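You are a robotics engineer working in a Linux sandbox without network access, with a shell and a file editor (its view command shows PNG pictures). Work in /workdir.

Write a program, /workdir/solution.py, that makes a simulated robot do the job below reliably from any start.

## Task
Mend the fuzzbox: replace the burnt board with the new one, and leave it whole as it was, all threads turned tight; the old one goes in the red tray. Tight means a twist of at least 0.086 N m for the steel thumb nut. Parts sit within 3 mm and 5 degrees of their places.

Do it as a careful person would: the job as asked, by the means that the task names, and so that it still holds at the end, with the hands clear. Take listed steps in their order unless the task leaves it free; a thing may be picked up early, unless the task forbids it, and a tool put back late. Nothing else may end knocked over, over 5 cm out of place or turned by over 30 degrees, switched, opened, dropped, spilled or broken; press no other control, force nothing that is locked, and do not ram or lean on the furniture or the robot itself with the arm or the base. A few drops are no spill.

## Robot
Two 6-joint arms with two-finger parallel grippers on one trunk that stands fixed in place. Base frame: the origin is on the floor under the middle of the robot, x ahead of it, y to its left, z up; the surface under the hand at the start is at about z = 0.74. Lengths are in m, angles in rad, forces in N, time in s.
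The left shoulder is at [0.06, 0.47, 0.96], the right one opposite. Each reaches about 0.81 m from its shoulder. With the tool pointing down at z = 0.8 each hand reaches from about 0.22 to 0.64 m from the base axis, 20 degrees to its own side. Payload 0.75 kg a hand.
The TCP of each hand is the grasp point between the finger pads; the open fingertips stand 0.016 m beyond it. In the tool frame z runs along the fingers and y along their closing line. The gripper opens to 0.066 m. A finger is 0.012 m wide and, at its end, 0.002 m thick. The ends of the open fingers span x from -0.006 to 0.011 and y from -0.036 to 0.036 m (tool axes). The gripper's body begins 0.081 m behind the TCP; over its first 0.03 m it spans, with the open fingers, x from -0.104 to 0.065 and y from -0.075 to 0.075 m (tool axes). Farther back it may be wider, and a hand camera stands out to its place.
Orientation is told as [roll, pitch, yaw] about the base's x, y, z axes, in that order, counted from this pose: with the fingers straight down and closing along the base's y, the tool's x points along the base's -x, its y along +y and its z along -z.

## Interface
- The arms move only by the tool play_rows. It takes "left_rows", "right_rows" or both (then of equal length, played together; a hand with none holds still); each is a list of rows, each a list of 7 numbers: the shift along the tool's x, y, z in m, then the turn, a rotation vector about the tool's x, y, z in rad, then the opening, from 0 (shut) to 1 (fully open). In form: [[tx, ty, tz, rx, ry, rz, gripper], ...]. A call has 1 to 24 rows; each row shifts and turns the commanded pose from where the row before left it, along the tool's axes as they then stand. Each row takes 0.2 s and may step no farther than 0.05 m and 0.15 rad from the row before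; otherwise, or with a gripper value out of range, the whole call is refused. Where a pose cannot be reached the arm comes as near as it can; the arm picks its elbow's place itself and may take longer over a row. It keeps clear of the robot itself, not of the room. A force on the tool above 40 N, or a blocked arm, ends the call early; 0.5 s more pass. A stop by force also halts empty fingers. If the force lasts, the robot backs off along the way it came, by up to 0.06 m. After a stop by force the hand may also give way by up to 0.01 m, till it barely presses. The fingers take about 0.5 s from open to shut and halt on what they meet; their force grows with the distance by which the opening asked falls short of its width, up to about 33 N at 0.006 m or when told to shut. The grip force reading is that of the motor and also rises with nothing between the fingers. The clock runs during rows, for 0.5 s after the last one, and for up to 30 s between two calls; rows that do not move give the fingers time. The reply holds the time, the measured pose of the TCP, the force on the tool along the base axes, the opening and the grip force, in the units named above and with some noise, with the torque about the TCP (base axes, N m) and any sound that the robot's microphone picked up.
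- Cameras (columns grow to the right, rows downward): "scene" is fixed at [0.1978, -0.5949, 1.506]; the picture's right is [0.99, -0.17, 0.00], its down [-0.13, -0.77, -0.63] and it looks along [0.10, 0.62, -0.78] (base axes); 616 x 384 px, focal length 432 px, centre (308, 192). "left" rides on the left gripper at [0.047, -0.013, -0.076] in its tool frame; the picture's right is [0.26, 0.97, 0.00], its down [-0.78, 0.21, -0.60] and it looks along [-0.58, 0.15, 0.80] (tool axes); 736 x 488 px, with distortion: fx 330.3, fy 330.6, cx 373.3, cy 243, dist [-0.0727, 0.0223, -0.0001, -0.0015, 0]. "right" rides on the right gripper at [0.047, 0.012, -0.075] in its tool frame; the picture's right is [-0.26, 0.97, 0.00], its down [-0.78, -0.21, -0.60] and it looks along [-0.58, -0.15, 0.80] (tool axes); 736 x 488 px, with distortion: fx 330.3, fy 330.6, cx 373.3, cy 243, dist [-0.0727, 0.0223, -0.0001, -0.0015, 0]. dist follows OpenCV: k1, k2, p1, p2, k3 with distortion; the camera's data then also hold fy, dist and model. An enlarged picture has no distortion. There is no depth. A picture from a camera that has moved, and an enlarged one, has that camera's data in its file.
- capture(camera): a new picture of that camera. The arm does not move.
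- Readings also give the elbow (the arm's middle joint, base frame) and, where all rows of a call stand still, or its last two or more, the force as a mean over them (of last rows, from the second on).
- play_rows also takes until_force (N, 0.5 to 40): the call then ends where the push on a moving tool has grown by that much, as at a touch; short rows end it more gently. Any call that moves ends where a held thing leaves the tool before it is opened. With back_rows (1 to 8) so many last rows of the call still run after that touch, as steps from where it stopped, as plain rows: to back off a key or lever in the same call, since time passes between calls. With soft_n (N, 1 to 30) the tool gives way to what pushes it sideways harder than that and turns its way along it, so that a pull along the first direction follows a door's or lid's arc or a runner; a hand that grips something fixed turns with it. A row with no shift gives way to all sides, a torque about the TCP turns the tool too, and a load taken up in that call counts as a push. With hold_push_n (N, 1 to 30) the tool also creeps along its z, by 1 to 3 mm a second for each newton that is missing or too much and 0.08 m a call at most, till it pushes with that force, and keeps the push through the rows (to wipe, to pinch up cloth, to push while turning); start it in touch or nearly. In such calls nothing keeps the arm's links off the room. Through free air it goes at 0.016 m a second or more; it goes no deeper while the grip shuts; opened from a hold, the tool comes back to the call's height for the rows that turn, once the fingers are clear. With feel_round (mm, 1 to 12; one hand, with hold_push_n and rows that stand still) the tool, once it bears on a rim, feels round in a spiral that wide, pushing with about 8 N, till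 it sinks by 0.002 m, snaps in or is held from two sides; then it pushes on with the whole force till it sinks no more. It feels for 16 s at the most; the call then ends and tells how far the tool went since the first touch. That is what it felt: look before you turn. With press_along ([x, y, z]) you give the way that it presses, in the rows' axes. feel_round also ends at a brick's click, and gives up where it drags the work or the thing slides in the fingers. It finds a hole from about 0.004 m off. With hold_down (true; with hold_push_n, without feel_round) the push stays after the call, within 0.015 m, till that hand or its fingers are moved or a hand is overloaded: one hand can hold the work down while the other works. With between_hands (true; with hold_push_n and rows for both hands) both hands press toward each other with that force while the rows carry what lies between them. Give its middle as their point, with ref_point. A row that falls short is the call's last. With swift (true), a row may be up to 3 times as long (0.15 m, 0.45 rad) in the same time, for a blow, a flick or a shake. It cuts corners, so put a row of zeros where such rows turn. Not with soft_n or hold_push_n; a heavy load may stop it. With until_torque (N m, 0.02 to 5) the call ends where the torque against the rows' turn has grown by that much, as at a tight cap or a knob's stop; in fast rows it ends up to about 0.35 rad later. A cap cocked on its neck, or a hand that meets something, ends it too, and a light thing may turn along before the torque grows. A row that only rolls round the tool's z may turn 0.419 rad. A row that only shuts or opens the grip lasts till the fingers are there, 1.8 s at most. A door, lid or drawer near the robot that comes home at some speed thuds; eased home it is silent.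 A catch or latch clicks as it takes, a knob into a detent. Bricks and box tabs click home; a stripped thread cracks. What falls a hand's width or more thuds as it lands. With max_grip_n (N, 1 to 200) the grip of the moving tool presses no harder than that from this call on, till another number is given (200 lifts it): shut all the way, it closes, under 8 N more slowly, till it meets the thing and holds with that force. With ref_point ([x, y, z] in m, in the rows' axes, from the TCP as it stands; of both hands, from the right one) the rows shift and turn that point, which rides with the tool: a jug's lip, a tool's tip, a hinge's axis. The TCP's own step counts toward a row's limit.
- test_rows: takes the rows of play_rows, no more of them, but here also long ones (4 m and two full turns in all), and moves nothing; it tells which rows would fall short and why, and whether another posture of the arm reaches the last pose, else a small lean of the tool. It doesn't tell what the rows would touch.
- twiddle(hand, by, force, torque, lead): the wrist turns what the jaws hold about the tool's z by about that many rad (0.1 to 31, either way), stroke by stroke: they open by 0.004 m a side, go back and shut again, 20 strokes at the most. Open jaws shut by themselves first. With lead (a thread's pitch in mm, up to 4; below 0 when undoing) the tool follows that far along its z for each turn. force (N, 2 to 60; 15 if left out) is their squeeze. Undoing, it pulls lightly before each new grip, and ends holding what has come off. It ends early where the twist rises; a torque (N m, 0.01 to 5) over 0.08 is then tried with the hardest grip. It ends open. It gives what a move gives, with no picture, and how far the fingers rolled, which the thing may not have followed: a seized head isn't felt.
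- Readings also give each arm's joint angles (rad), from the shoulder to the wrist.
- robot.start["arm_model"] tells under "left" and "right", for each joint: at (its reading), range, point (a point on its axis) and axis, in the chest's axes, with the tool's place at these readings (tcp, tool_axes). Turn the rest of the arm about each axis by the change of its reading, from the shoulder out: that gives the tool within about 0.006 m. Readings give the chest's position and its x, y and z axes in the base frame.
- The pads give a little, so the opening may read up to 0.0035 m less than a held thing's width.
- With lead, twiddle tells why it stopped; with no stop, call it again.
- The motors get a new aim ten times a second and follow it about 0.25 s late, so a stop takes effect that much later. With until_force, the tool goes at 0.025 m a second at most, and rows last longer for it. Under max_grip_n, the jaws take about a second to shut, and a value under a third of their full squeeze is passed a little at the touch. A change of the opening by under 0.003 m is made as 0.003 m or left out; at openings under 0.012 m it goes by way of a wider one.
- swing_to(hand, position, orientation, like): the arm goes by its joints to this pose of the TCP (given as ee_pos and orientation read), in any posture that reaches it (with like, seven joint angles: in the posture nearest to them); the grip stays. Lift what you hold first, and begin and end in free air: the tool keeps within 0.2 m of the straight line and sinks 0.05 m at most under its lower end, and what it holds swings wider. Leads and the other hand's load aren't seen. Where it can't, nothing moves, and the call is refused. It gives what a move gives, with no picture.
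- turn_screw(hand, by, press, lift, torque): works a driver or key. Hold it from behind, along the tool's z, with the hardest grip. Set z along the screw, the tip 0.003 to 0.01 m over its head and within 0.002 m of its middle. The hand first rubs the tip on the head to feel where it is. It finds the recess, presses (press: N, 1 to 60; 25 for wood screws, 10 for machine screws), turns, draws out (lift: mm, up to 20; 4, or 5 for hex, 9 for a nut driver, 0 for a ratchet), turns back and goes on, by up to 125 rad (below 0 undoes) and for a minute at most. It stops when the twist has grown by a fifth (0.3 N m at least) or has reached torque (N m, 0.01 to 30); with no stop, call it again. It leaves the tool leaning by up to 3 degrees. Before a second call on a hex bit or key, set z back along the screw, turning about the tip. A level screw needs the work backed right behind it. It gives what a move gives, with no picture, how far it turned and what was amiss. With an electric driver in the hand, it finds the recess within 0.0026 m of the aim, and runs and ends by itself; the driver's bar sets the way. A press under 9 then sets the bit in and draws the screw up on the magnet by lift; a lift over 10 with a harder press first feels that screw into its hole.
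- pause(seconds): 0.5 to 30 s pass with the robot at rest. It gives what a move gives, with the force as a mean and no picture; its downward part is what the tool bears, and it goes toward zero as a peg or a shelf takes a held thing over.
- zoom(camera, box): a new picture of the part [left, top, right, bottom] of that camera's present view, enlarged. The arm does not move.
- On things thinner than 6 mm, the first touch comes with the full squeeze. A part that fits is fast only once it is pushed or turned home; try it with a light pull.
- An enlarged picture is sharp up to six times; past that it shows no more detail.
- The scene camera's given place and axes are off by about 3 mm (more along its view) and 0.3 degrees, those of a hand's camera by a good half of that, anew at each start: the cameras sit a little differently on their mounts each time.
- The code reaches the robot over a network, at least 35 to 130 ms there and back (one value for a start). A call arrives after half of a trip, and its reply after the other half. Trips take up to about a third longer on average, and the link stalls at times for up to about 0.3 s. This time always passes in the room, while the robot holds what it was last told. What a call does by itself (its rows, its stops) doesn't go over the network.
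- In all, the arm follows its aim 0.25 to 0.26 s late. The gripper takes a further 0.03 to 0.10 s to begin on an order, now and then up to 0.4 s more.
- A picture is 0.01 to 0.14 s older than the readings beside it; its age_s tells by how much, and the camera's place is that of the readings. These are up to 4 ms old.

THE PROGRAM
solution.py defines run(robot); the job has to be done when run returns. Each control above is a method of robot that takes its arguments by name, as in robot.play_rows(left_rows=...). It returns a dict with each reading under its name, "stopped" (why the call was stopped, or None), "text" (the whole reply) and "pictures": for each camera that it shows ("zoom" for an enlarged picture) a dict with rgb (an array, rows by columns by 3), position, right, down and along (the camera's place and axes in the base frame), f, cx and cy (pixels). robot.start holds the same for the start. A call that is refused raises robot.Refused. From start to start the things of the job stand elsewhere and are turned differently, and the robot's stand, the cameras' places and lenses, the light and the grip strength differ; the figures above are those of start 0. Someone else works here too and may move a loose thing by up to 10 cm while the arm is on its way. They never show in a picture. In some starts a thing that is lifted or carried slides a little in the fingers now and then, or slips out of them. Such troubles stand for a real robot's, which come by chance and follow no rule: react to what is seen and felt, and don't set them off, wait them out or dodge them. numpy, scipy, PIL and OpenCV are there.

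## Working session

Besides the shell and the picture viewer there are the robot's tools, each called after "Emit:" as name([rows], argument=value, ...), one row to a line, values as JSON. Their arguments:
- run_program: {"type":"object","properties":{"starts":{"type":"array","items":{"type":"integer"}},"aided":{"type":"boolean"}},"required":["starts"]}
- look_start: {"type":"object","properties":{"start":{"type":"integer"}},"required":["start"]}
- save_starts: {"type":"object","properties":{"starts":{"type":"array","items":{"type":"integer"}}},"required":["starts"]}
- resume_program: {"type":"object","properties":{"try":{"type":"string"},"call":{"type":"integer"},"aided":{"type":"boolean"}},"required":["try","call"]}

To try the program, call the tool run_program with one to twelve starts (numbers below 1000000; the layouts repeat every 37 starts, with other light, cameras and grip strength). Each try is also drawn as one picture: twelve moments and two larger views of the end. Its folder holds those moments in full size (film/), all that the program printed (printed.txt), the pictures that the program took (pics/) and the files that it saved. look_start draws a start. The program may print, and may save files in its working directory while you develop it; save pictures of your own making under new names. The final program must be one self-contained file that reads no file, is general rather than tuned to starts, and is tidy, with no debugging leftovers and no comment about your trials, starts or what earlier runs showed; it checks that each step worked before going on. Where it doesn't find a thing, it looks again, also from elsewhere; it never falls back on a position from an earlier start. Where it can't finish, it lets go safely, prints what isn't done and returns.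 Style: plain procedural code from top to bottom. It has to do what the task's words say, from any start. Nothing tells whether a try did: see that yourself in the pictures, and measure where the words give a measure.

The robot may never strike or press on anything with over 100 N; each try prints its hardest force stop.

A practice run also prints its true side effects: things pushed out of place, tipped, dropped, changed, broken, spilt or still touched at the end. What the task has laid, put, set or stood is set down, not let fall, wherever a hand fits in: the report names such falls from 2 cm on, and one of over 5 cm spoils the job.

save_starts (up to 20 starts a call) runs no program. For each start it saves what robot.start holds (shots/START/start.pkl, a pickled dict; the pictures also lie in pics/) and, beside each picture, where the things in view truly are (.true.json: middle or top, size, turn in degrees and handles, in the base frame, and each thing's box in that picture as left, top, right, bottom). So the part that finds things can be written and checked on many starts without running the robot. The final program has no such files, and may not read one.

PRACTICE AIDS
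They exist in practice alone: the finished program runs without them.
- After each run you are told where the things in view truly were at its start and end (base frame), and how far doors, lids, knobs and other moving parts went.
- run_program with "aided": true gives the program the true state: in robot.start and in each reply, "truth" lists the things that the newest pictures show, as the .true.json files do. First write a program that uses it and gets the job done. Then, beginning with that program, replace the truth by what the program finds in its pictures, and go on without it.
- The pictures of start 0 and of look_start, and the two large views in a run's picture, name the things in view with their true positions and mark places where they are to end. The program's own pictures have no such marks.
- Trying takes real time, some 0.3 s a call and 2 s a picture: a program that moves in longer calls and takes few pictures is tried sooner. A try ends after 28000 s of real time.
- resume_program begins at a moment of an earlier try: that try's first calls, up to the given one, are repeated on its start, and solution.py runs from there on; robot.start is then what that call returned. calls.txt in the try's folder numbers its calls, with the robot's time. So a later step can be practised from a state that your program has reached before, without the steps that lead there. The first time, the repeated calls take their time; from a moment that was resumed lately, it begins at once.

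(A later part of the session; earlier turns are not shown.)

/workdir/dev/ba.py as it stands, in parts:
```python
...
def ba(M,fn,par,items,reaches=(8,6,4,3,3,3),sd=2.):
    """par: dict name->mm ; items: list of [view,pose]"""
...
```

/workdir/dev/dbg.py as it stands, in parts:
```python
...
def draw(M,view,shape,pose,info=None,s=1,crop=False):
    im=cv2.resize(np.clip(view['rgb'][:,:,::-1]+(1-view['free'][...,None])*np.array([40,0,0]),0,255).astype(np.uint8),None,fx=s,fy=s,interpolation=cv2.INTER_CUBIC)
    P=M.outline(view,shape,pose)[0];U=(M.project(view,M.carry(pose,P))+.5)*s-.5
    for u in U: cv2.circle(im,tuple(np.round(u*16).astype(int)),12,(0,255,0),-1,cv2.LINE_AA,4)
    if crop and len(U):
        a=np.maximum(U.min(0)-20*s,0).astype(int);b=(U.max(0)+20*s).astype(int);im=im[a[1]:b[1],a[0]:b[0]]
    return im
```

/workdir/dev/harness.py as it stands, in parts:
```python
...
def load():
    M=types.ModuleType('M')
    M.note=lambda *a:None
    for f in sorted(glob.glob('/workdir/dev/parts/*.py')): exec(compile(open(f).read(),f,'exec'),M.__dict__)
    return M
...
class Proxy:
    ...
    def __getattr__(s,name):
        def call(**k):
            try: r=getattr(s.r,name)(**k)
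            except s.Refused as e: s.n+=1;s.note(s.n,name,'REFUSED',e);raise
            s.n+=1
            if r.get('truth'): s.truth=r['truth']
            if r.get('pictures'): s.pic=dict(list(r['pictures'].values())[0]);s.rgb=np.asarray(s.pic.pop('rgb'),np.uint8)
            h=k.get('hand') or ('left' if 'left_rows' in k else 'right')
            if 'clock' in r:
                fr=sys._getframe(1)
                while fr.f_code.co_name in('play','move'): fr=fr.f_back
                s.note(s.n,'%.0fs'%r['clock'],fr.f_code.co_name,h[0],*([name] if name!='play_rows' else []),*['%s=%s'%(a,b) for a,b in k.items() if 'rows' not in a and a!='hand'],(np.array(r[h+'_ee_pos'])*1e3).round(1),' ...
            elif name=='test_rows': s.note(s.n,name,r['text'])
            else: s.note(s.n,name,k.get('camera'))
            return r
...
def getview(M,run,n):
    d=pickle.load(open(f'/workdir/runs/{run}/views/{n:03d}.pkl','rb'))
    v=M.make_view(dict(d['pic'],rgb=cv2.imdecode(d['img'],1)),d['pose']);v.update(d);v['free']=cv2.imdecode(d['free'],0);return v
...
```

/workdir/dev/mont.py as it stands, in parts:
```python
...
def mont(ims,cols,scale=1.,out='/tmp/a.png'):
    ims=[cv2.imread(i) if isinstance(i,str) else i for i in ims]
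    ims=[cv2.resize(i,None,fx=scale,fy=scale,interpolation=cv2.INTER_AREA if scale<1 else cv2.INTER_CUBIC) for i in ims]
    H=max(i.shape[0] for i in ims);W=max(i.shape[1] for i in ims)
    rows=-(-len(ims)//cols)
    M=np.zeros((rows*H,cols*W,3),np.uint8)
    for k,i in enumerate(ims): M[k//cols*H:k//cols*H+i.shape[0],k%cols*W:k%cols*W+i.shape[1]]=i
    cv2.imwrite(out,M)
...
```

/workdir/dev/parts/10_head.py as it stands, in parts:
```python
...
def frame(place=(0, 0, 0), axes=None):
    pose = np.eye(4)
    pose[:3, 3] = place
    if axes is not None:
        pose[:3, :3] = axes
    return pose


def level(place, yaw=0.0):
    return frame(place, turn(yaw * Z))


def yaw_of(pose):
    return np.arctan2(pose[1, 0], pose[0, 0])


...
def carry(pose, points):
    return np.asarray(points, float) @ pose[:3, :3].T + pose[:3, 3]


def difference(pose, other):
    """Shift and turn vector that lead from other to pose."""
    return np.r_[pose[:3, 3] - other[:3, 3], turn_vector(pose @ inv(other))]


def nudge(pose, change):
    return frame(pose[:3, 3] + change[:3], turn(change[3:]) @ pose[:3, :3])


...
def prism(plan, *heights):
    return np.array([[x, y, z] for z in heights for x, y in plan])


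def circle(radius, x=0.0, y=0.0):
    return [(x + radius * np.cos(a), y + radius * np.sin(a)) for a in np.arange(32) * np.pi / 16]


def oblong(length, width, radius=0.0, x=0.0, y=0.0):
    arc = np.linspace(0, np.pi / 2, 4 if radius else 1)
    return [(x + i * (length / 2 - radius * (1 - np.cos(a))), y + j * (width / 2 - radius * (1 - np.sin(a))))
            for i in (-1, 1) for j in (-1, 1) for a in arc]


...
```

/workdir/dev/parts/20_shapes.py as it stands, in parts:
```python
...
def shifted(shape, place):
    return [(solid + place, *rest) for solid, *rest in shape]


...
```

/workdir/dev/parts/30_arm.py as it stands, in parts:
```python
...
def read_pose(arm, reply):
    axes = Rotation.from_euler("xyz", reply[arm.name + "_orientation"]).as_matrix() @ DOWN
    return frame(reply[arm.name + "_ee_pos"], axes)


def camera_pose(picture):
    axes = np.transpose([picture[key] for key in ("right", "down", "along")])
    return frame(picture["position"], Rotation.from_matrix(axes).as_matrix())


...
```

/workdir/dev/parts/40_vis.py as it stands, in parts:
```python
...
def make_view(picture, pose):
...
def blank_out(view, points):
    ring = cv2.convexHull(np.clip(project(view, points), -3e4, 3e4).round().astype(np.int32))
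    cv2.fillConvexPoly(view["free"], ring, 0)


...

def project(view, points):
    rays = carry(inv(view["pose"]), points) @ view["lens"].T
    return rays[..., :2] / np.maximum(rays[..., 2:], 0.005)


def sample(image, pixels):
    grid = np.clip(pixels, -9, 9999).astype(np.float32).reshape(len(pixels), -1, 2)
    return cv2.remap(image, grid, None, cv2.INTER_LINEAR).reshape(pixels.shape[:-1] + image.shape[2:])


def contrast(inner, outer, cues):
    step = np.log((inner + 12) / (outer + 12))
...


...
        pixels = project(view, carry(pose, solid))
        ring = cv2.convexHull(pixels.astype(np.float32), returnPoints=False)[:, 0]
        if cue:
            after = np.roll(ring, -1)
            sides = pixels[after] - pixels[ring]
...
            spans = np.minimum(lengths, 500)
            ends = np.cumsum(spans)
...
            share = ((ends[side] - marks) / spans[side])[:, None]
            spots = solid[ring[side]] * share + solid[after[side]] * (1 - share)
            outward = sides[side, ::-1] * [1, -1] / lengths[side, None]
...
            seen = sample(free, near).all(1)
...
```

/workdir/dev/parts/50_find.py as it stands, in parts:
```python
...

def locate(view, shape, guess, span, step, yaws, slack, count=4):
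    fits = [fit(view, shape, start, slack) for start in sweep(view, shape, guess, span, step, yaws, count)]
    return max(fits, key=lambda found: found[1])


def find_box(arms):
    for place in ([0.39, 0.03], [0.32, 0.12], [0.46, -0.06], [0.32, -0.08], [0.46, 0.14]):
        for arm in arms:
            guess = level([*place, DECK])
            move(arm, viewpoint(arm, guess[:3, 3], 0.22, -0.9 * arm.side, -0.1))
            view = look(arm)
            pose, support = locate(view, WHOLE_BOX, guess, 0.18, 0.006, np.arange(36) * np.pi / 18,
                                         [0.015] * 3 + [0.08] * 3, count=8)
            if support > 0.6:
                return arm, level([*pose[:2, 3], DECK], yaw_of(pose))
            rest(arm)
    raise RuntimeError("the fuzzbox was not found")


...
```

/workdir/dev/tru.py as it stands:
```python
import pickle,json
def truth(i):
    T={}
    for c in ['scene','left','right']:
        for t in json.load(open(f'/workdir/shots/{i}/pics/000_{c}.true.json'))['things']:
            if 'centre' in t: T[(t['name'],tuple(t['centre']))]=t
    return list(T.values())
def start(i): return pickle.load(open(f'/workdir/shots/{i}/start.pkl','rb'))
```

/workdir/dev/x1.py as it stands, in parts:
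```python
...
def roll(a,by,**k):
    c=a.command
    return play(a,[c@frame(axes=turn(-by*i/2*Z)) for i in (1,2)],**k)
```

View /tmp/a.png

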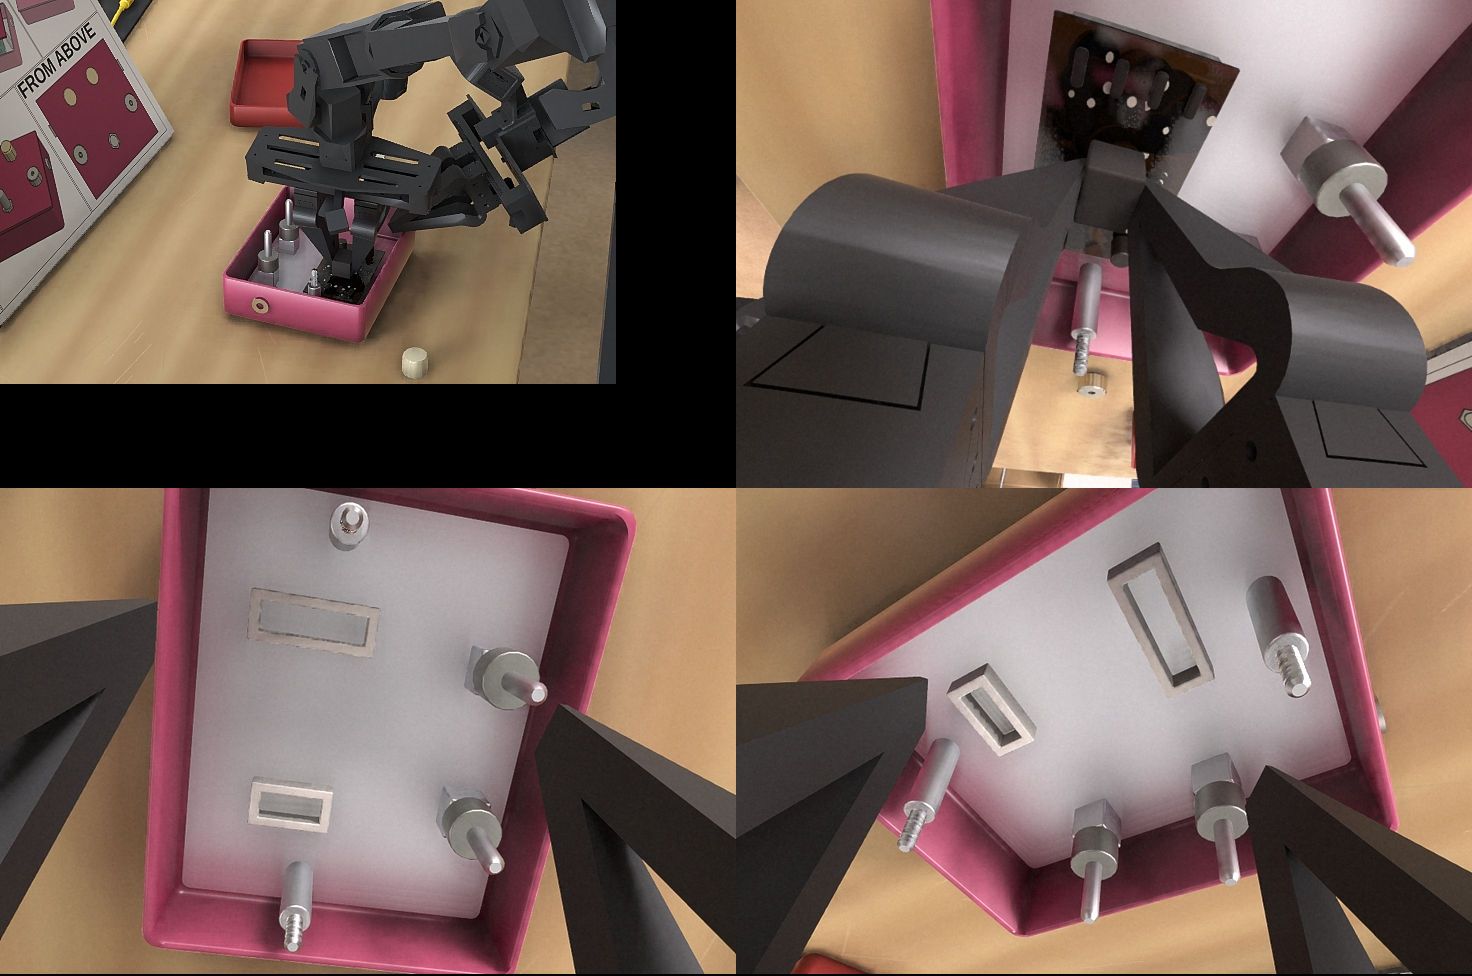

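```bash
cd /workdir; python3 - <<'E'
s=open('dev/parts/40_vis.py').read()
s=s[:s.index('def project')]+'''def project(view, points):
    rays = carry(inv(view["pose"]), points) @ view["lens"].T
    return rays[..., :2] / np.maximum(rays[..., 2:], 0.005)


def sample(image, pixels):
    grid = np.clip(pixels, -9, 9999).astype(np.float32).reshape(len(pixels), -1, 2)
    return cv2.remap(image, grid, None, cv2.INTER_LINEAR).reshape(pixels.shape[:-1] + image.shape[2:])


def contrast(inner, outer, cues):
    step = np.log((inner + 12) / (outer + 12))
    plain = 2 * np.abs(step.mean(-1)) + 3 * norm(step - step.mean(-1, keepdims=True), axis=-1)
    return np.where(cues.any(-1), (step * cues).sum(-1), plain)


def outline(view, shape, pose):
    """Points of the shape that lie on its visible outlines, with outward normals in the picture and cues."""
    free, found = view["free"].copy(), []
    for solid, cue, *traits in shape:
        pixels = project(view, carry(pose, solid))
        ring = cv2.convexHull(pixels.astype(np.float32), returnPoints=False)[:, 0]
        if cue:
            after = np.roll(ring, -1)
            sides = pixels[after] - pixels[ring]
            lengths = norm(sides, axis=1) + 1e-9
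            spans = np.minimum(lengths, 500)
            ends = np.cumsum(spans)
            count = max(12, int(ends[-1] / 5), min(32, int(ends[-1] / 3)))
            marks = (np.arange(count) + 0.5) * ends[-1] / count
            side = np.searchsorted(ends, marks)
            share = ((ends[side] - marks) / spans[side])[:, None]
            spots = solid[ring[side]] * share + solid[after[side]] * (1 - share)
            outward = sides[side, ::-1] * [1, -1] / lengths[side, None]
            near = project(view, carry(pose, spots))[:, None] + outward[:, None] * [[-3], [0], [3]]
            seen = sample(free, near).all(1)
            if "top" in traits:
                seen &= spots[:, 2] > solid[:, 2].max() - 0.002
            found.append((spots[seen], outward[seen], np.tile(CUES[cue], (seen.sum(), 1))))
        corners = np.clip(pixels[ring], -3e4, 3e4).round().astype(np.int32)
        if "hollow" in traits:
            free &= cv2.polylines(cv2.fillConvexPoly(np.zeros_like(free), corners, 1), [corners], True, 1, 9)
        else:
            cv2.fillConvexPoly(free, corners, 0)
    return [np.vstack(column) for column in zip(*found)]


def find_edges(view, pixels, normals, cues, reach):
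    """How far along each normal the likeliest edge lies, and how much to trust it."""
    steps = np.arange(-reach - 2, reach + 2.1, 0.5)
    spots = pixels[:, None] + normals[:, None] * steps[:, None]
    along = normals[:, None, ::-1] * [1.5, -1.5]
    colours = sum(sample(view["rgb"], spots + k * along) for k in (-1, 0, 1)) / 3
    free = sample(view["free"], spots + along * 2) & sample(view["free"], spots - along * 2)
    strength = contrast(colours[:, :-8], colours[:, 8:], cues[:, None]) * free[:, :-8] * free[:, 8:]
    slope = norm(colours[:, 6:-2] - colours[:, 2:-6], axis=-1)
    peak = (slope[:, 1:-1] >= slope[:, :-2]) & (slope[:, 1:-1] > slope[:, 2:])
    offsets = steps[5:-5]
    merit = peak * np.tanh(strength[:, 1:-1] / 0.6) * np.exp(-0.7 * (offsets / reach) ** 2)
    best, rows = merit.argmax(1), np.arange(len(pixels))
    before, at, after = (slope[rows, best + k] for k in range(3))
    shift = offsets[best] + np.clip(0.25 * (after - before) / np.maximum(2 * at - before - after, 1e-6), -0.25, 0.25)
    return shift, np.clip((merit[rows, best] - 0.12) / 0.3, 0, 1)


def fit(view, shape, guess, slack, reaches=(12, 8, 5, 3, 3)):
    """Move the shape onto the picture's edges, held near the guess by slack (its likely
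    error in shift and turn). Gives the pose and the share of the outline that lies on edges."""
    pose, stiffness = guess, np.diag(1 / np.square(slack))
    for reach in reaches:
        points, normals, cues = outline(view, shape, pose)
        if len(points) < 10:
            return pose, 0.0
        pixels = project(view, carry(pose, points))
        shift, trust = find_edges(view, pixels, normals, cues, reach)
        edges = pixels + normals * shift[:, None]
        for scale in (0.5, 0.3, 0.2):
            placed = carry(pose, points)
            pixels = project(view, placed)
            miss = ((edges - pixels) * normals).sum(1)
            pull = np.stack([((project(view, placed + 1e-5 * axis) - pixels) * normals).sum(1) / 1e-5
                             for axis in (X, Y, Z)], 1)
            rates = np.hstack([pull, np.cross(placed - pose[:3, 3], pull)])
            weight = trust / (1 + (miss / (reach * scale)) ** 2) ** 2 / (reach / 3) ** 2
            pose = nudge(pose, np.linalg.solve(rates.T @ (rates * weight[:, None]) + stiffness,
                                               rates.T @ (weight * miss) - stiffness @ difference(pose, guess)))
    return pose, np.sum(trust * (np.abs(miss) < 1.2)) / (len(miss) + 5)


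def sweep(view, shape, guess, span, step, yaws, count):
    """The level shifts and turns of the guess whose outlines show the most contrast."""
    ticks = np.arange(-span, span + step / 2, step)
    shifts = np.stack(np.meshgrid(ticks, ticks, [0.0], indexing="ij"), -1).reshape(-1, 3)
    margin = max(2.0, 0.8 * step * view["lens"][0, 0] / norm(guess[:3, 3] - view["pose"][:3, 3]))
    whole = dict(view, free=np.ones((1500, 1500), np.uint8), lens=view["lens"].copy())
    whole["lens"][:2, 2] += 750 - project(view, guess[:3, 3])
    hits = []
    for yaw in yaws:
        pose = nudge(guess, np.r_[0, 0, 0, yaw * Z])
        points, normals, cues = outline(whole, shape, pose)
        keep = slice(None, None, 1 + len(points) // 100)
        pixels = project(view, carry(pose, points[keep])[:, None] + shifts)
        inner, outer = pixels - margin * normals[keep, None], pixels + margin * normals[keep, None]
        free = sample(view["free"], inner) & sample(view["free"], outer)
        gain = np.tanh(contrast(sample(view["rgb"], inner), sample(view["rgb"], outer), cues[keep, None]) / 0.5)
        score = ((gain * free).sum(0) / (0.7 * free.sum(0) + 0.3 * len(free))).astype(np.float32)
        tops = np.flatnonzero(score == cv2.dilate(score.reshape(len(ticks), -1), np.ones((5, 5))).ravel())
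        hits += [(score[k], frame(shifts[k]) @ pose) for k in tops[np.argsort(-score[tops])[:count]]]
    return [pose for _, pose in sorted(hits, key=lambda hit: -hit[0])[:count]]


'''
open('dev/parts/40_vis.py','w').write(s)
s=open('dev/parts/50_find.py').read()
s=s.replace("slack, pivot=None, count=4","slack, count=4").replace("fit(view, shape, start, slack, pivot) for _, start in","fit(view, shape, start, slack) for start in").replace("pose, support, info =","pose, support =")
open('dev/parts/50_find.py','w').write(s)
E
cat > dev/sh1.py <<'E'
import sys;sys.path.insert(0,'/workdir/dev')
import harness,pickle,cv2,numpy as np,ba,dbg,mont
M=harness.load();globals().update({k:v for k,v in M.__dict__.items() if k[:2]!='__'})
box=pickle.load(open('/workdir/runs/023_start8/ck_empty.pkl','rb'))[1][1]
V=lambda r,ns:[harness.getview(M,r,n) for n in ns]
def board(top,cue,hx,hy,hz,px,py,pz,hcx=0):
    return [(prism(oblong(hx,hy,x=hcx),pz,hz),top),(prism(circle(.0042,.026,.012),pz,.018),None),(prism(circle(.0042,.026,-.012),pz,.018),None),(prism(oblong(px,py),pz-.0014,pz),cue)]
def case(ol,ow,oz,fl,fw,fz,il,iw,iz,inner=[]):
    S=[(prism(circle(.0035,*a),-.04,.014),None) for a in STUDS+SHAFTS]+[(prism(circle(.0085,*a),-.04,-.011),None) for a in SHAFTS]
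    return S+[(prism(oblong(ol,ow,.006),oz,-.04),'pink','top','hollow'),(prism(oblong(fl,fw,.003),fz),None,'hollow'),(prism(oblong(il,iw,.003),iz),'unpink','hollow')]+inner+[(prism(oblong(fl,fw,.003),fz),'unpink')]
ims=[]
par=dict(ol=144,ow=119,oz=-4,fl=138,fw=113,fz=-40,il=139,iw=114,iz=-4)
SL=[.01,.01,.0003,.002,.002,.05]
its=[[v,box,SL] for v in V('023_start8',[366,369,371,374,377])+V('021_start8',[322,325,330,332])]
S=ba.ba(M,case,par,its)
for v,p,_ in its: print((difference(p,box)*1e3).round(1))
ims+=[dbg.draw(M,its[k][0],S,its[k][1],s=2,crop=True) for k in(0,2)]
vs=V('021_start8',[309,312,314,317,319]);fn=lambda **k:board('yellow','unpink',**k);par=dict(hx=20,hy=15,hz=24,px=76,py=46,pz=6,hcx=0)
S=fn(**{k:v*1e-3 for k,v in par.items()})
its=[[v,locate(v,S,level([.487,.33,.744],-1.06),.02,.003,[0],SL)[0],SL] for v in vs]
S=ba.ba(M,fn,par,its)
for v,p,_ in its: print((difference(p,level([.487,.33,.744],-1.06))*1e3).round(1))
ims+=[dbg.draw(M,its[k][0],[(s[0],'any') for s in S],its[k][1],s=3,crop=True) for k in(0,2)]
# top views of the board at plate, cap height
for z in(.0075,.018):
    g=np.stack(np.meshgrid(np.arange(-200,200)*2e-4,np.arange(-125,125)*-2e-4,[z]),-1)[:,:,0]
    im=np.vstack([sample(its[k][0]['rgb'],project(its[k][0],carry(its[k][1],g)))[:,:,::-1] for k in(0,3)]).astype(np.uint8).copy();im[25::50,::4]=255;im[::4,::50]=255;ims.append(im)
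mont.mont(ims,3)
E
python3 dev/sh1.py
```

```text
ol=144.98(0.56) ow=119.93(0.47) oz=-4.81(0.62) fl=133.84(0.53) fw=108.85(0.43) fz=-35.39(0.74) il=135.35(0.65) iw=111.77(0.51) iz=-15.68(1.44) sup [0.82 0.84 0.89 0.92] {}
[ -1.6   1.4  -0.2  -0.6  -6.1 -10. ]
[-1.4  0.1 -0.2  0.2 -6.3 -4.9]
[ 0.3  0.4 -0.2  0.9  1.1 -9.8]
[-0.9  0.1 -0.1 -2.1  0.8 -4.4]
[ -1.2   1.8  -0.1  -1.8   1.7 -13.6]
[-0.6  0.8 -0.9  2.9  5.7 -5.4]
[-0.6  0.2  0.4 -6.1 -4.3 -4.8]
[-0.9  0.3 -0.6 -3.4 -0.4 -5.4]
[-0.8  1.1  0.3 -4.5 -4.2 -8.1]
hx=19.85(0.18) hy=15.79(0.16) hz=22.62(0.73) px=76.75(0.42) py=46.42(0.26) pz=7.77(0.82) hcx=0.06(0.09) sup [0.88 0.9  0.95 0.96] {}
[-0.7 -2.2 -0.1 -0.4  0.5 -6.7]
[-0.2 -2.2  0.5 -0.5  0.1 -5.5]
[  2.3  -1.9   0.   -1.9   1.  -14.1]
[-1.2 -1.4  0.4 -1.4 -0.7 -7.1]
[-1.5 -1.9  0.3 -1.7 -1.  -7.7]
```

View /tmp/a.png

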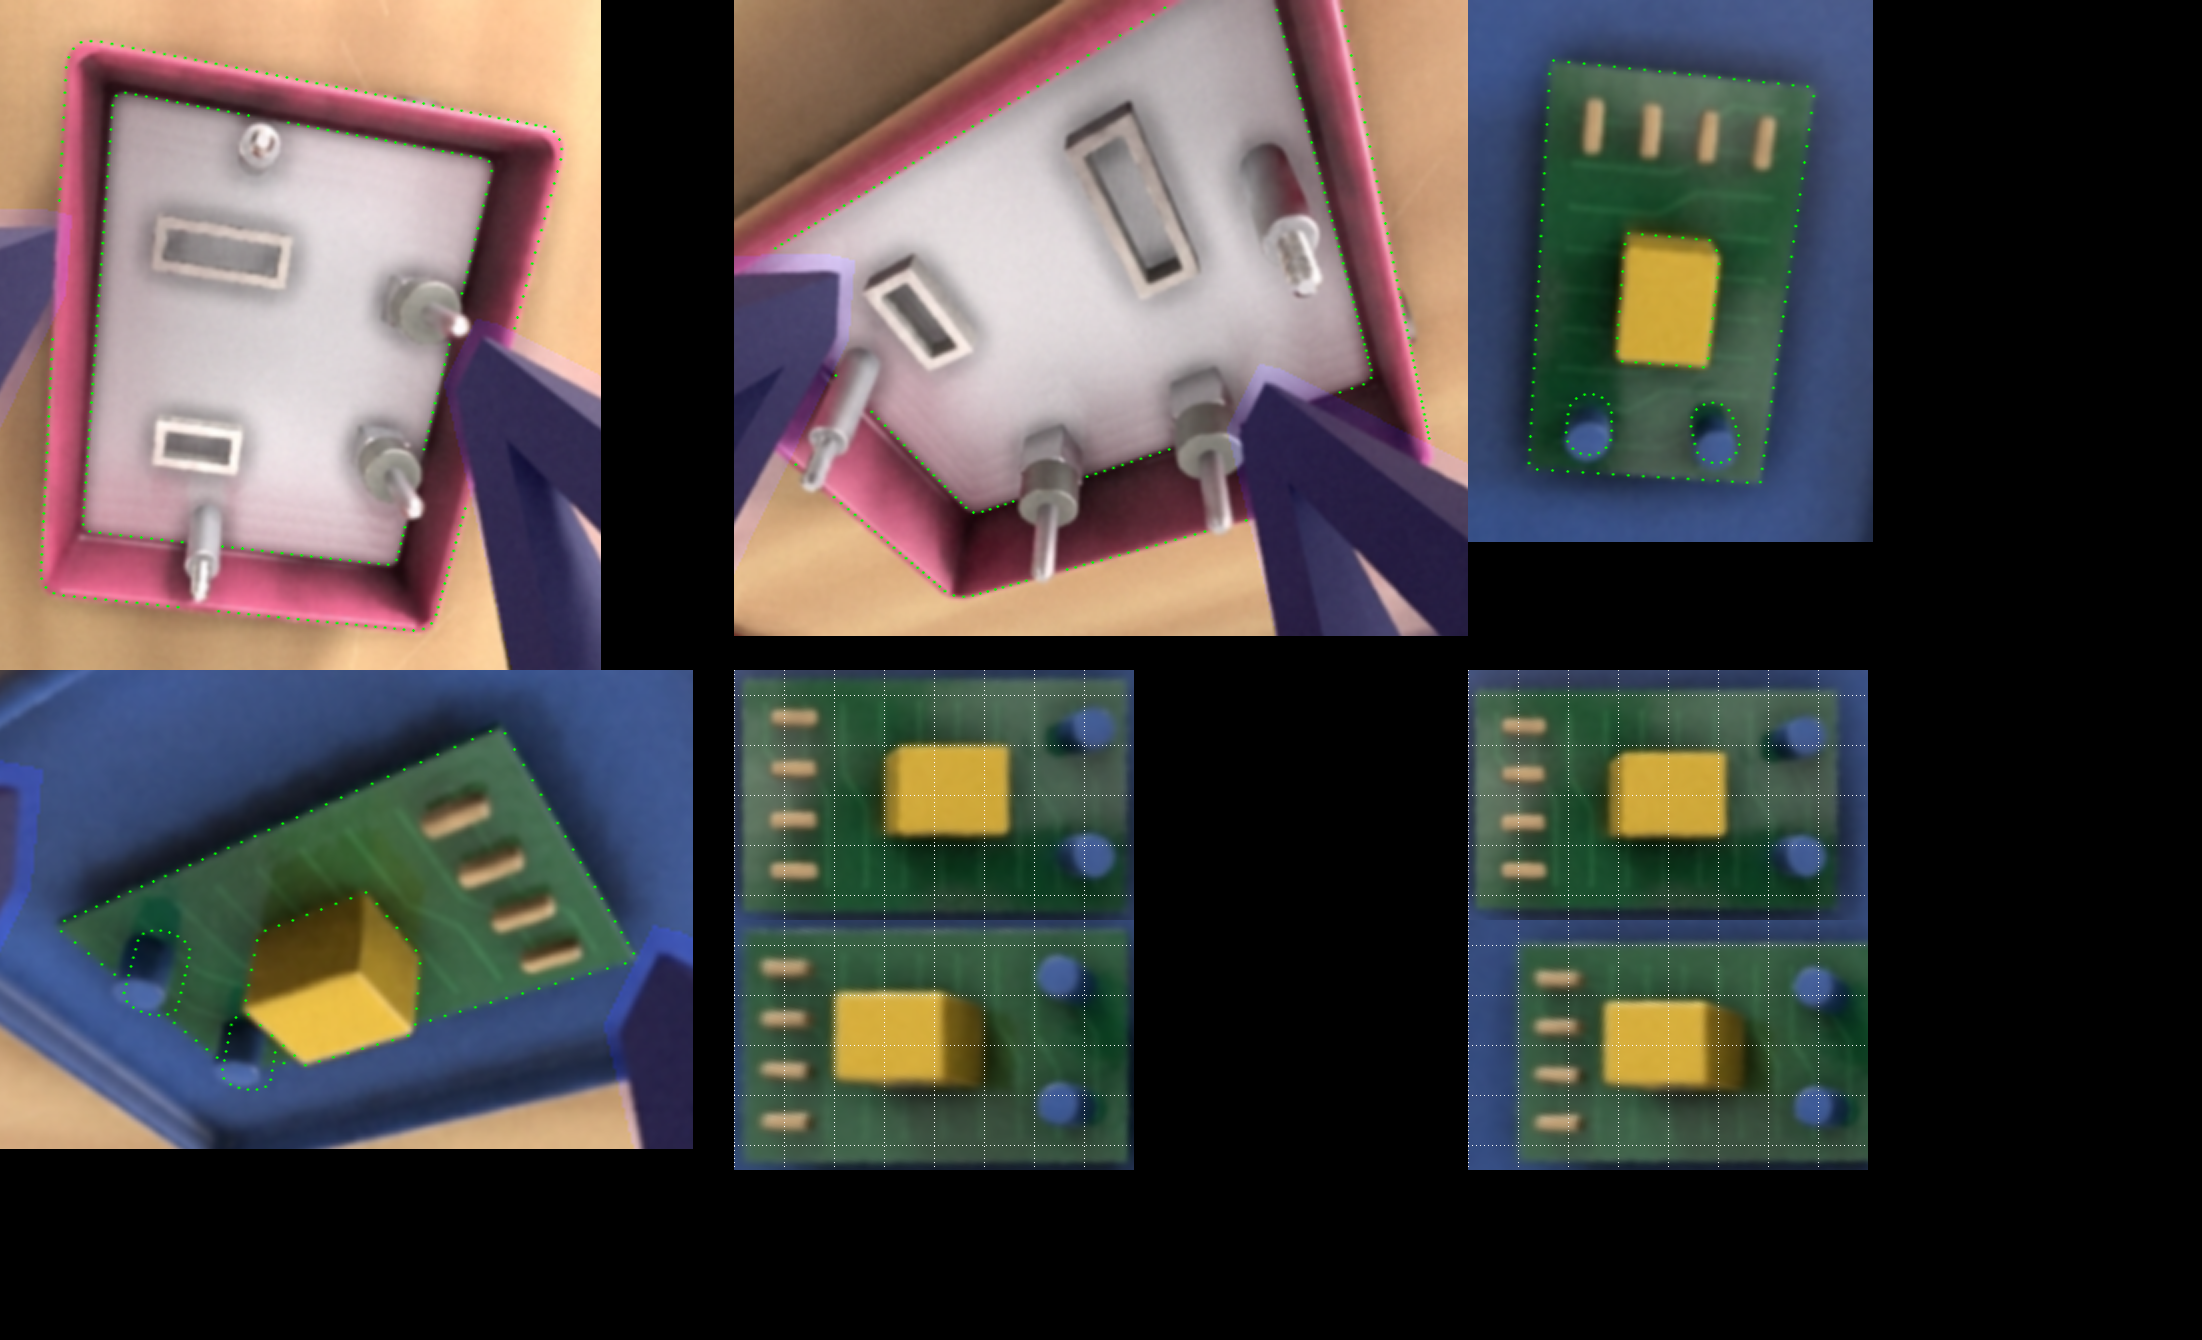

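```bash
cd /workdir; cat >> dev/ba.py <<'E'


def shared(M,fn,par,views,pose,slack=[4e-4]*3+[3e-3]*3,reaches=(8,8,6,6,4,4,3,3,3,3),sd=3.):
    """one pose for all views; dx,dy,dr in par move it"""
    M.carry=lambda pose,p:np.asarray(p,float)[...,:3]@pose[:3,:3].T+pose[:3,3]
    names=list(par);x=np.array([par[n] for n in names],float);n=len(x)
    def F(x):
        k=dict(zip(names,x*1e-3));T=M.level([k.pop('dx',0),k.pop('dy',0),k.pop('dz',0)],k.pop('dr',0)*10)
        return [(M.carry(T,s[0]),*s[1:]) for s in fn(**k)]
    for reach in reaches:
        S=F(x);D=[F(x+np.eye(n)[k]*.01) for k in range(n)]
        SX=[(np.hstack([s[0]]+[(d[i][0]-s[0])*100 for d in D]),*s[1:]) for i,s in enumerate(S)]
        H=np.eye(n)/sd**2;g=np.zeros(n);sups=[];Ps=[]
        for v in views:
            P,su=M.fit(v,S,pose,slack,reaches=(8,reach+2,reach));sups.append(su);Ps.append(P)
            pts,nor,cues=M.outline(v,SX,P)
            if len(pts)<15: continue
            W=M.carry(P,pts);px=M.project(v,W);miss,tr=M.find_edges(v,px,nor,cues,reach)
            pull=np.stack([((M.project(v,W+1e-5*a)-px)*nor).sum(1)/1e-5 for a in np.eye(3)],1)
            A=np.hstack([pull,np.cross(W-P[:3,3],pull)]);Bm=np.einsum('nkj,nj->nk',pts[:,3:].reshape(len(pts),n,3),pull@P[:3,:3])
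            w=np.sqrt(tr/(1+(miss/(reach*.3))**2)**2);m=(miss+A@M.difference(P,pose))*w
            A*=w[:,None];Bm*=w[:,None]
            Pj=np.linalg.solve(A.T@A+np.diag(1/np.square(slack)),A.T)
            H+=Bm.T@(Bm-A@(Pj@Bm));g+=Bm.T@(m-A@(Pj@m))
        x+=np.linalg.solve(H,g)
    print(' '.join('%s=%.2f(%.2f)'%a for a in zip(names,x,np.sqrt(np.diag(np.linalg.inv(H))))),'sup',np.round(sups,2),'rms',(np.sqrt(np.mean([M.difference(P,pose)**2 for P in Ps],0))*1e3).round(2))
    return F(x),Ps
E
cat > dev/sh1.py <<'E'
import sys;sys.path.insert(0,'/workdir/dev')
import harness,pickle,cv2,numpy as np,ba,dbg,mont
M=harness.load();globals().update({k:v for k,v in M.__dict__.items() if k[:2]!='__'})
box=pickle.load(open('/workdir/runs/023_start8/ck_empty.pkl','rb'))[1][1];box=level([*box[:2,3],DECK],yaw_of(box))
V=lambda r,ns:[harness.getview(M,r,n) for n in ns]
def board(top,cue,hx=.02,hy=.016,hz=.024,px=.076,py=.046,pz=.008,cx=.028,cy=.012,cz=.018,cr=.0036,rx=-.029,rz=.01,ry=.01):
    return [(prism(oblong(hx,hy),pz,hz),top)]+[(prism(circle(cr,cx,y),cz),top and 'blue') for y in(cy,-cy)]+[(prism(circle(cr,cx,y),pz,cz),None) for y in(cy,-cy)]+[(prism(oblong(.009,.003,.001,rx,y*ry),rz),top and 'red') for y in(-1.5,-.5,.5,1.5)]+[(prism(oblong(px,py),pz-.0016,pz),cue)]
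def case(ol,ow,oz,fl,fw,fz,il,iw,iz,inner=[]):
    S=[(prism(circle(.0035,*a),-.04,.014),None) for a in STUDS+SHAFTS]+[(prism(circle(.0085,*a),-.04,-.011),None) for a in SHAFTS]
    return S+[(prism(oblong(ol,ow,.006),oz,-.04),'pink','top','hollow'),(prism(oblong(fl,fw,.003),fz),None,'hollow'),(prism(oblong(il,iw,.003),iz),'unpink','hollow')]+inner+[(prism(oblong(fl,fw,.003),fz),'unpink')]
ims=[];P0=dict(dx=0,dy=0,dr=0)
par=dict(ol=144,ow=119,oz=-4,fl=135,fw=110,fz=-38,il=137,iw=112,iz=-4,**P0)
for vs in(V('023_start8',[366,369,371,374,377]),V('021_start8',[322,325,327,330,332])):
    S,P=ba.shared(M,case,par,vs,box);ims+=[dbg.draw(M,vs[2],S,P[2],s=1.5,crop=True)]
S,P=ba.shared(M,lambda **k:case(.144,.119,-.004,.135,.11,-.038,.138,.113,-.004,shifted(board(None,'dark'),[k['bx'],k['by'],k['bz']])),dict(bx=0,by=-20,bz=-36,**P0),vs,box)
vs=V('021_start8',[309,312,314,317,319]);fn=lambda **k:board('yellow','unpink',**k);par=dict(hx=20,hy=16,hz=24,px=76,py=46,pz=8,cx=28,cy=12,cz=18,cr=3.6,rx=-29,rz=10,ry=10,**P0)
S,P=ba.shared(M,fn,par,vs,level([.486,.328,.744],-1.067));ims+=[dbg.draw(M,vs[2],S,P[2],s=2,crop=True)]
vs=V('023_start8',[352,355,357,360,363]);fn=lambda **k:board(None,'dark',**k)
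p,s=locate(vs[0],fn(),level([.3,.28,.74],-.66),.02,.003,[0],[.01,.01,3e-4,.002,.002,.05])
S,P=ba.shared(M,fn,dict(px=76,py=46,pz=8,**P0),vs,level([*p[:2,3],.74],yaw_of(p)));ims+=[dbg.draw(M,vs[2],S,P[2],s=2,crop=True)]
vs=V('023_start8',[380,383,385,388,391]);fn=lambda l=.14,w=.11,z=.025,r=.008:[(prism(oblong(l,w,r),0.003,z),'red','top')]
p,s=locate(vs[0],fn(),level([.5,-.265,.74],-1.41),.02,.003,[0],[.01,.01,3e-4,.002,.002,.05])
S,P=ba.shared(M,fn,dict(l=140,w=110,z=25,r=8,**P0),vs,level([*p[:2,3],.74],yaw_of(p)));ims+=[dbg.draw(M,vs[2],S,P[2],s=1.2,crop=True)]
vs=V('021_start8',[309,312,314,317,319]);fn=lambda l=.14,w=.11,z=.012,r=.008:[(prism(oblong(l,w,r),0.003,z),'blue')]
S,P=ba.shared(M,fn,dict(l=140,w=110,z=12,r=8,**P0),vs,level([.486,.328,.74],-1.067));ims+=[dbg.draw(M,vs[2],S,P[2],s=1.2,crop=True)]
mont.mont(ims,3)
E
python3 dev/sh1.py
```

```text
ol=145.11(0.34) ow=119.54(0.31) oz=-3.97(0.40) fl=134.15(0.33) fw=109.03(0.27) fz=-35.04(0.47) il=139.01(0.62) iw=114.72(0.49) iz=-1.95(1.71) dx=-0.69(0.19) dy=-1.32(0.19) dr=-0.85(0.14) sup [0.91 0.9  0.93 0.87 0.95] rms [0.27 0.53 0.19 2.01 2.36 2.35]
ol=145.34(0.39) ow=120.31(0.33) oz=-4.36(0.41) fl=134.15(0.37) fw=109.26(0.28) fz=-35.42(0.49) il=133.88(0.44) iw=111.03(0.35) iz=-19.26(1.05) dx=-0.95(0.23) dy=-1.12(0.18) dr=-0.69(0.15) sup [0.91 0.8  0.84 0.86 0.88] rms [0.39 0.93 0.33 1.5  2.16 1.35]
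bx=-0.28(0.08) by=-20.06(0.06) bz=-35.39(0.15) dx=-0.36(0.19) dy=-0.90(0.19) dr=-0.63(0.15) sup [0.79 0.77 0.51 0.78 0.91] rms [0.71 0.4  0.77 1.94 2.8  1.  ]
hx=19.62(0.15) hy=15.60(0.14) hz=24.36(0.37) px=75.84(0.19) py=45.89(0.13) pz=9.79(0.37) cx=27.90(0.11) cy=12.03(0.09) cz=18.17(0.43) cr=3.83(0.07) rx=-28.13(0.11) rz=11.81(0.38) ry=10.01(0.05) dx=0.24(0.19) dy=0.27(0.19) dr=-0.07(0.18) sup [0.94 0.91 0.67 0.91 0.93] rms [0.35 0.31 0.06 0.78 1.   0.73]
px=76.02(0.21) py=45.78(0.18) pz=8.90(0.43) dx=0.43(0.20) dy=0.15(0.20) dr=0.35(0.25) sup [0.73 0.56 0.46 0.58 0.65] rms [0.3  0.32 0.19 0.19 0.28 0.82]
l=140.00(0.37) w=110.14(0.27) z=22.33(0.39) r=7.51(0.31) dx=-0.07(0.19) dy=-0.70(0.19) dr=-0.14(0.16) sup [0.93 0.92 0.88 0.93 0.91] rms [0.39 0.5  0.08 1.29 1.43 2.54]
l=139.81(0.32) w=109.60(0.27) z=11.91(0.38) r=7.32(0.25) dx=0.32(0.18) dy=0.07(0.19) dr=-0.02(0.15) sup [0.95 0.95 0.89 0.93 0.96] rms [0.45 0.44 0.33 1.5  0.77 1.96]
```

View /tmp/a.png

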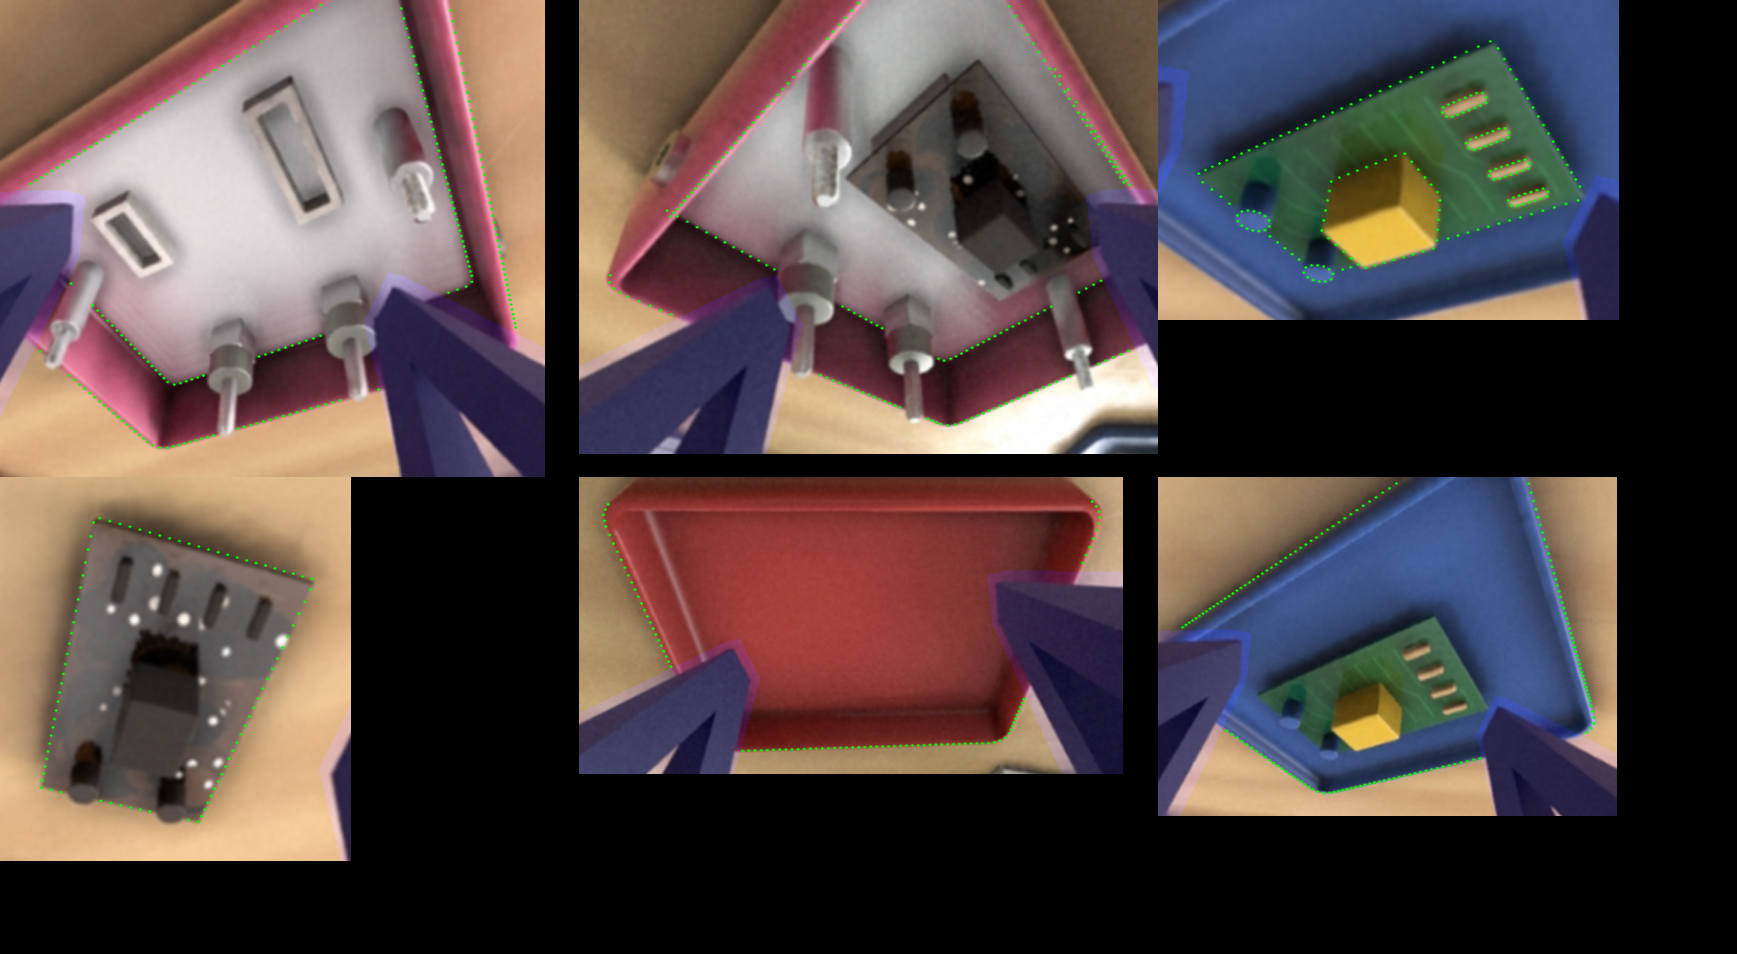

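```bash
cd /workdir; cat > dev/lay.py <<'E'
import sys;sys.path.insert(0,'/workdir/dev')
import harness,cv2,numpy as np,mont
from tru import *
M=harness.load();globals().update({k:v for k,v in M.__dict__.items() if k[:2]!='__'})
G=np.stack(np.meshgrid(np.arange(.85,.05,-.005),np.arange(.7,-.7,-.005),[.74],indexing='ij'),-1)[:,:,0]
ims=[]
for i in range(36):
    s=start(i);im=np.zeros(G.shape,np.float32)
    for c in('scene','left','right'):
        p=s['pictures'][c];v=make_view(p,camera_pose(p))
        if c!='scene':
            a=M.SimpleNamespace(name=c);P=read_pose(a,s)
            for so in FINGER:
                for sd in(1,-1): blank_out(v,carry(P,(so+.033*Y)*[1,sd,1]))
        u=project(v,G);f=sample(v['free'],u)>0;im[f]=sample(v['rgb'],u)[f]
    im=im[:,:,::-1].astype(np.uint8).copy();px=lambda P:np.c_[(.7-P[:,1])/.005,(.85-P[:,0])/.005].round().astype(np.int32)
    for t in truth(i):
        if 'size' in t and t['size'][0]>.1 and 'yaw' in t:
            cv2.polylines(im,[cv2.convexHull(px(carry(level(t['centre'],np.radians(t['yaw'])),prism(oblong(*t['size'][:2]),0))))],True,(0,255,0),1)
    for y in(.47,-.47): cv2.circle(im,tuple(int(k) for k in px(np.array([[.06,y]]))[0]),112,(255,255,0),1)
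    cv2.putText(im,str(i),(2,14),0,.5,(255,255,255),2);ims.append(im)
mont.mont(ims,6)
E
python3 dev/lay.py
```

```text
(no output)
```

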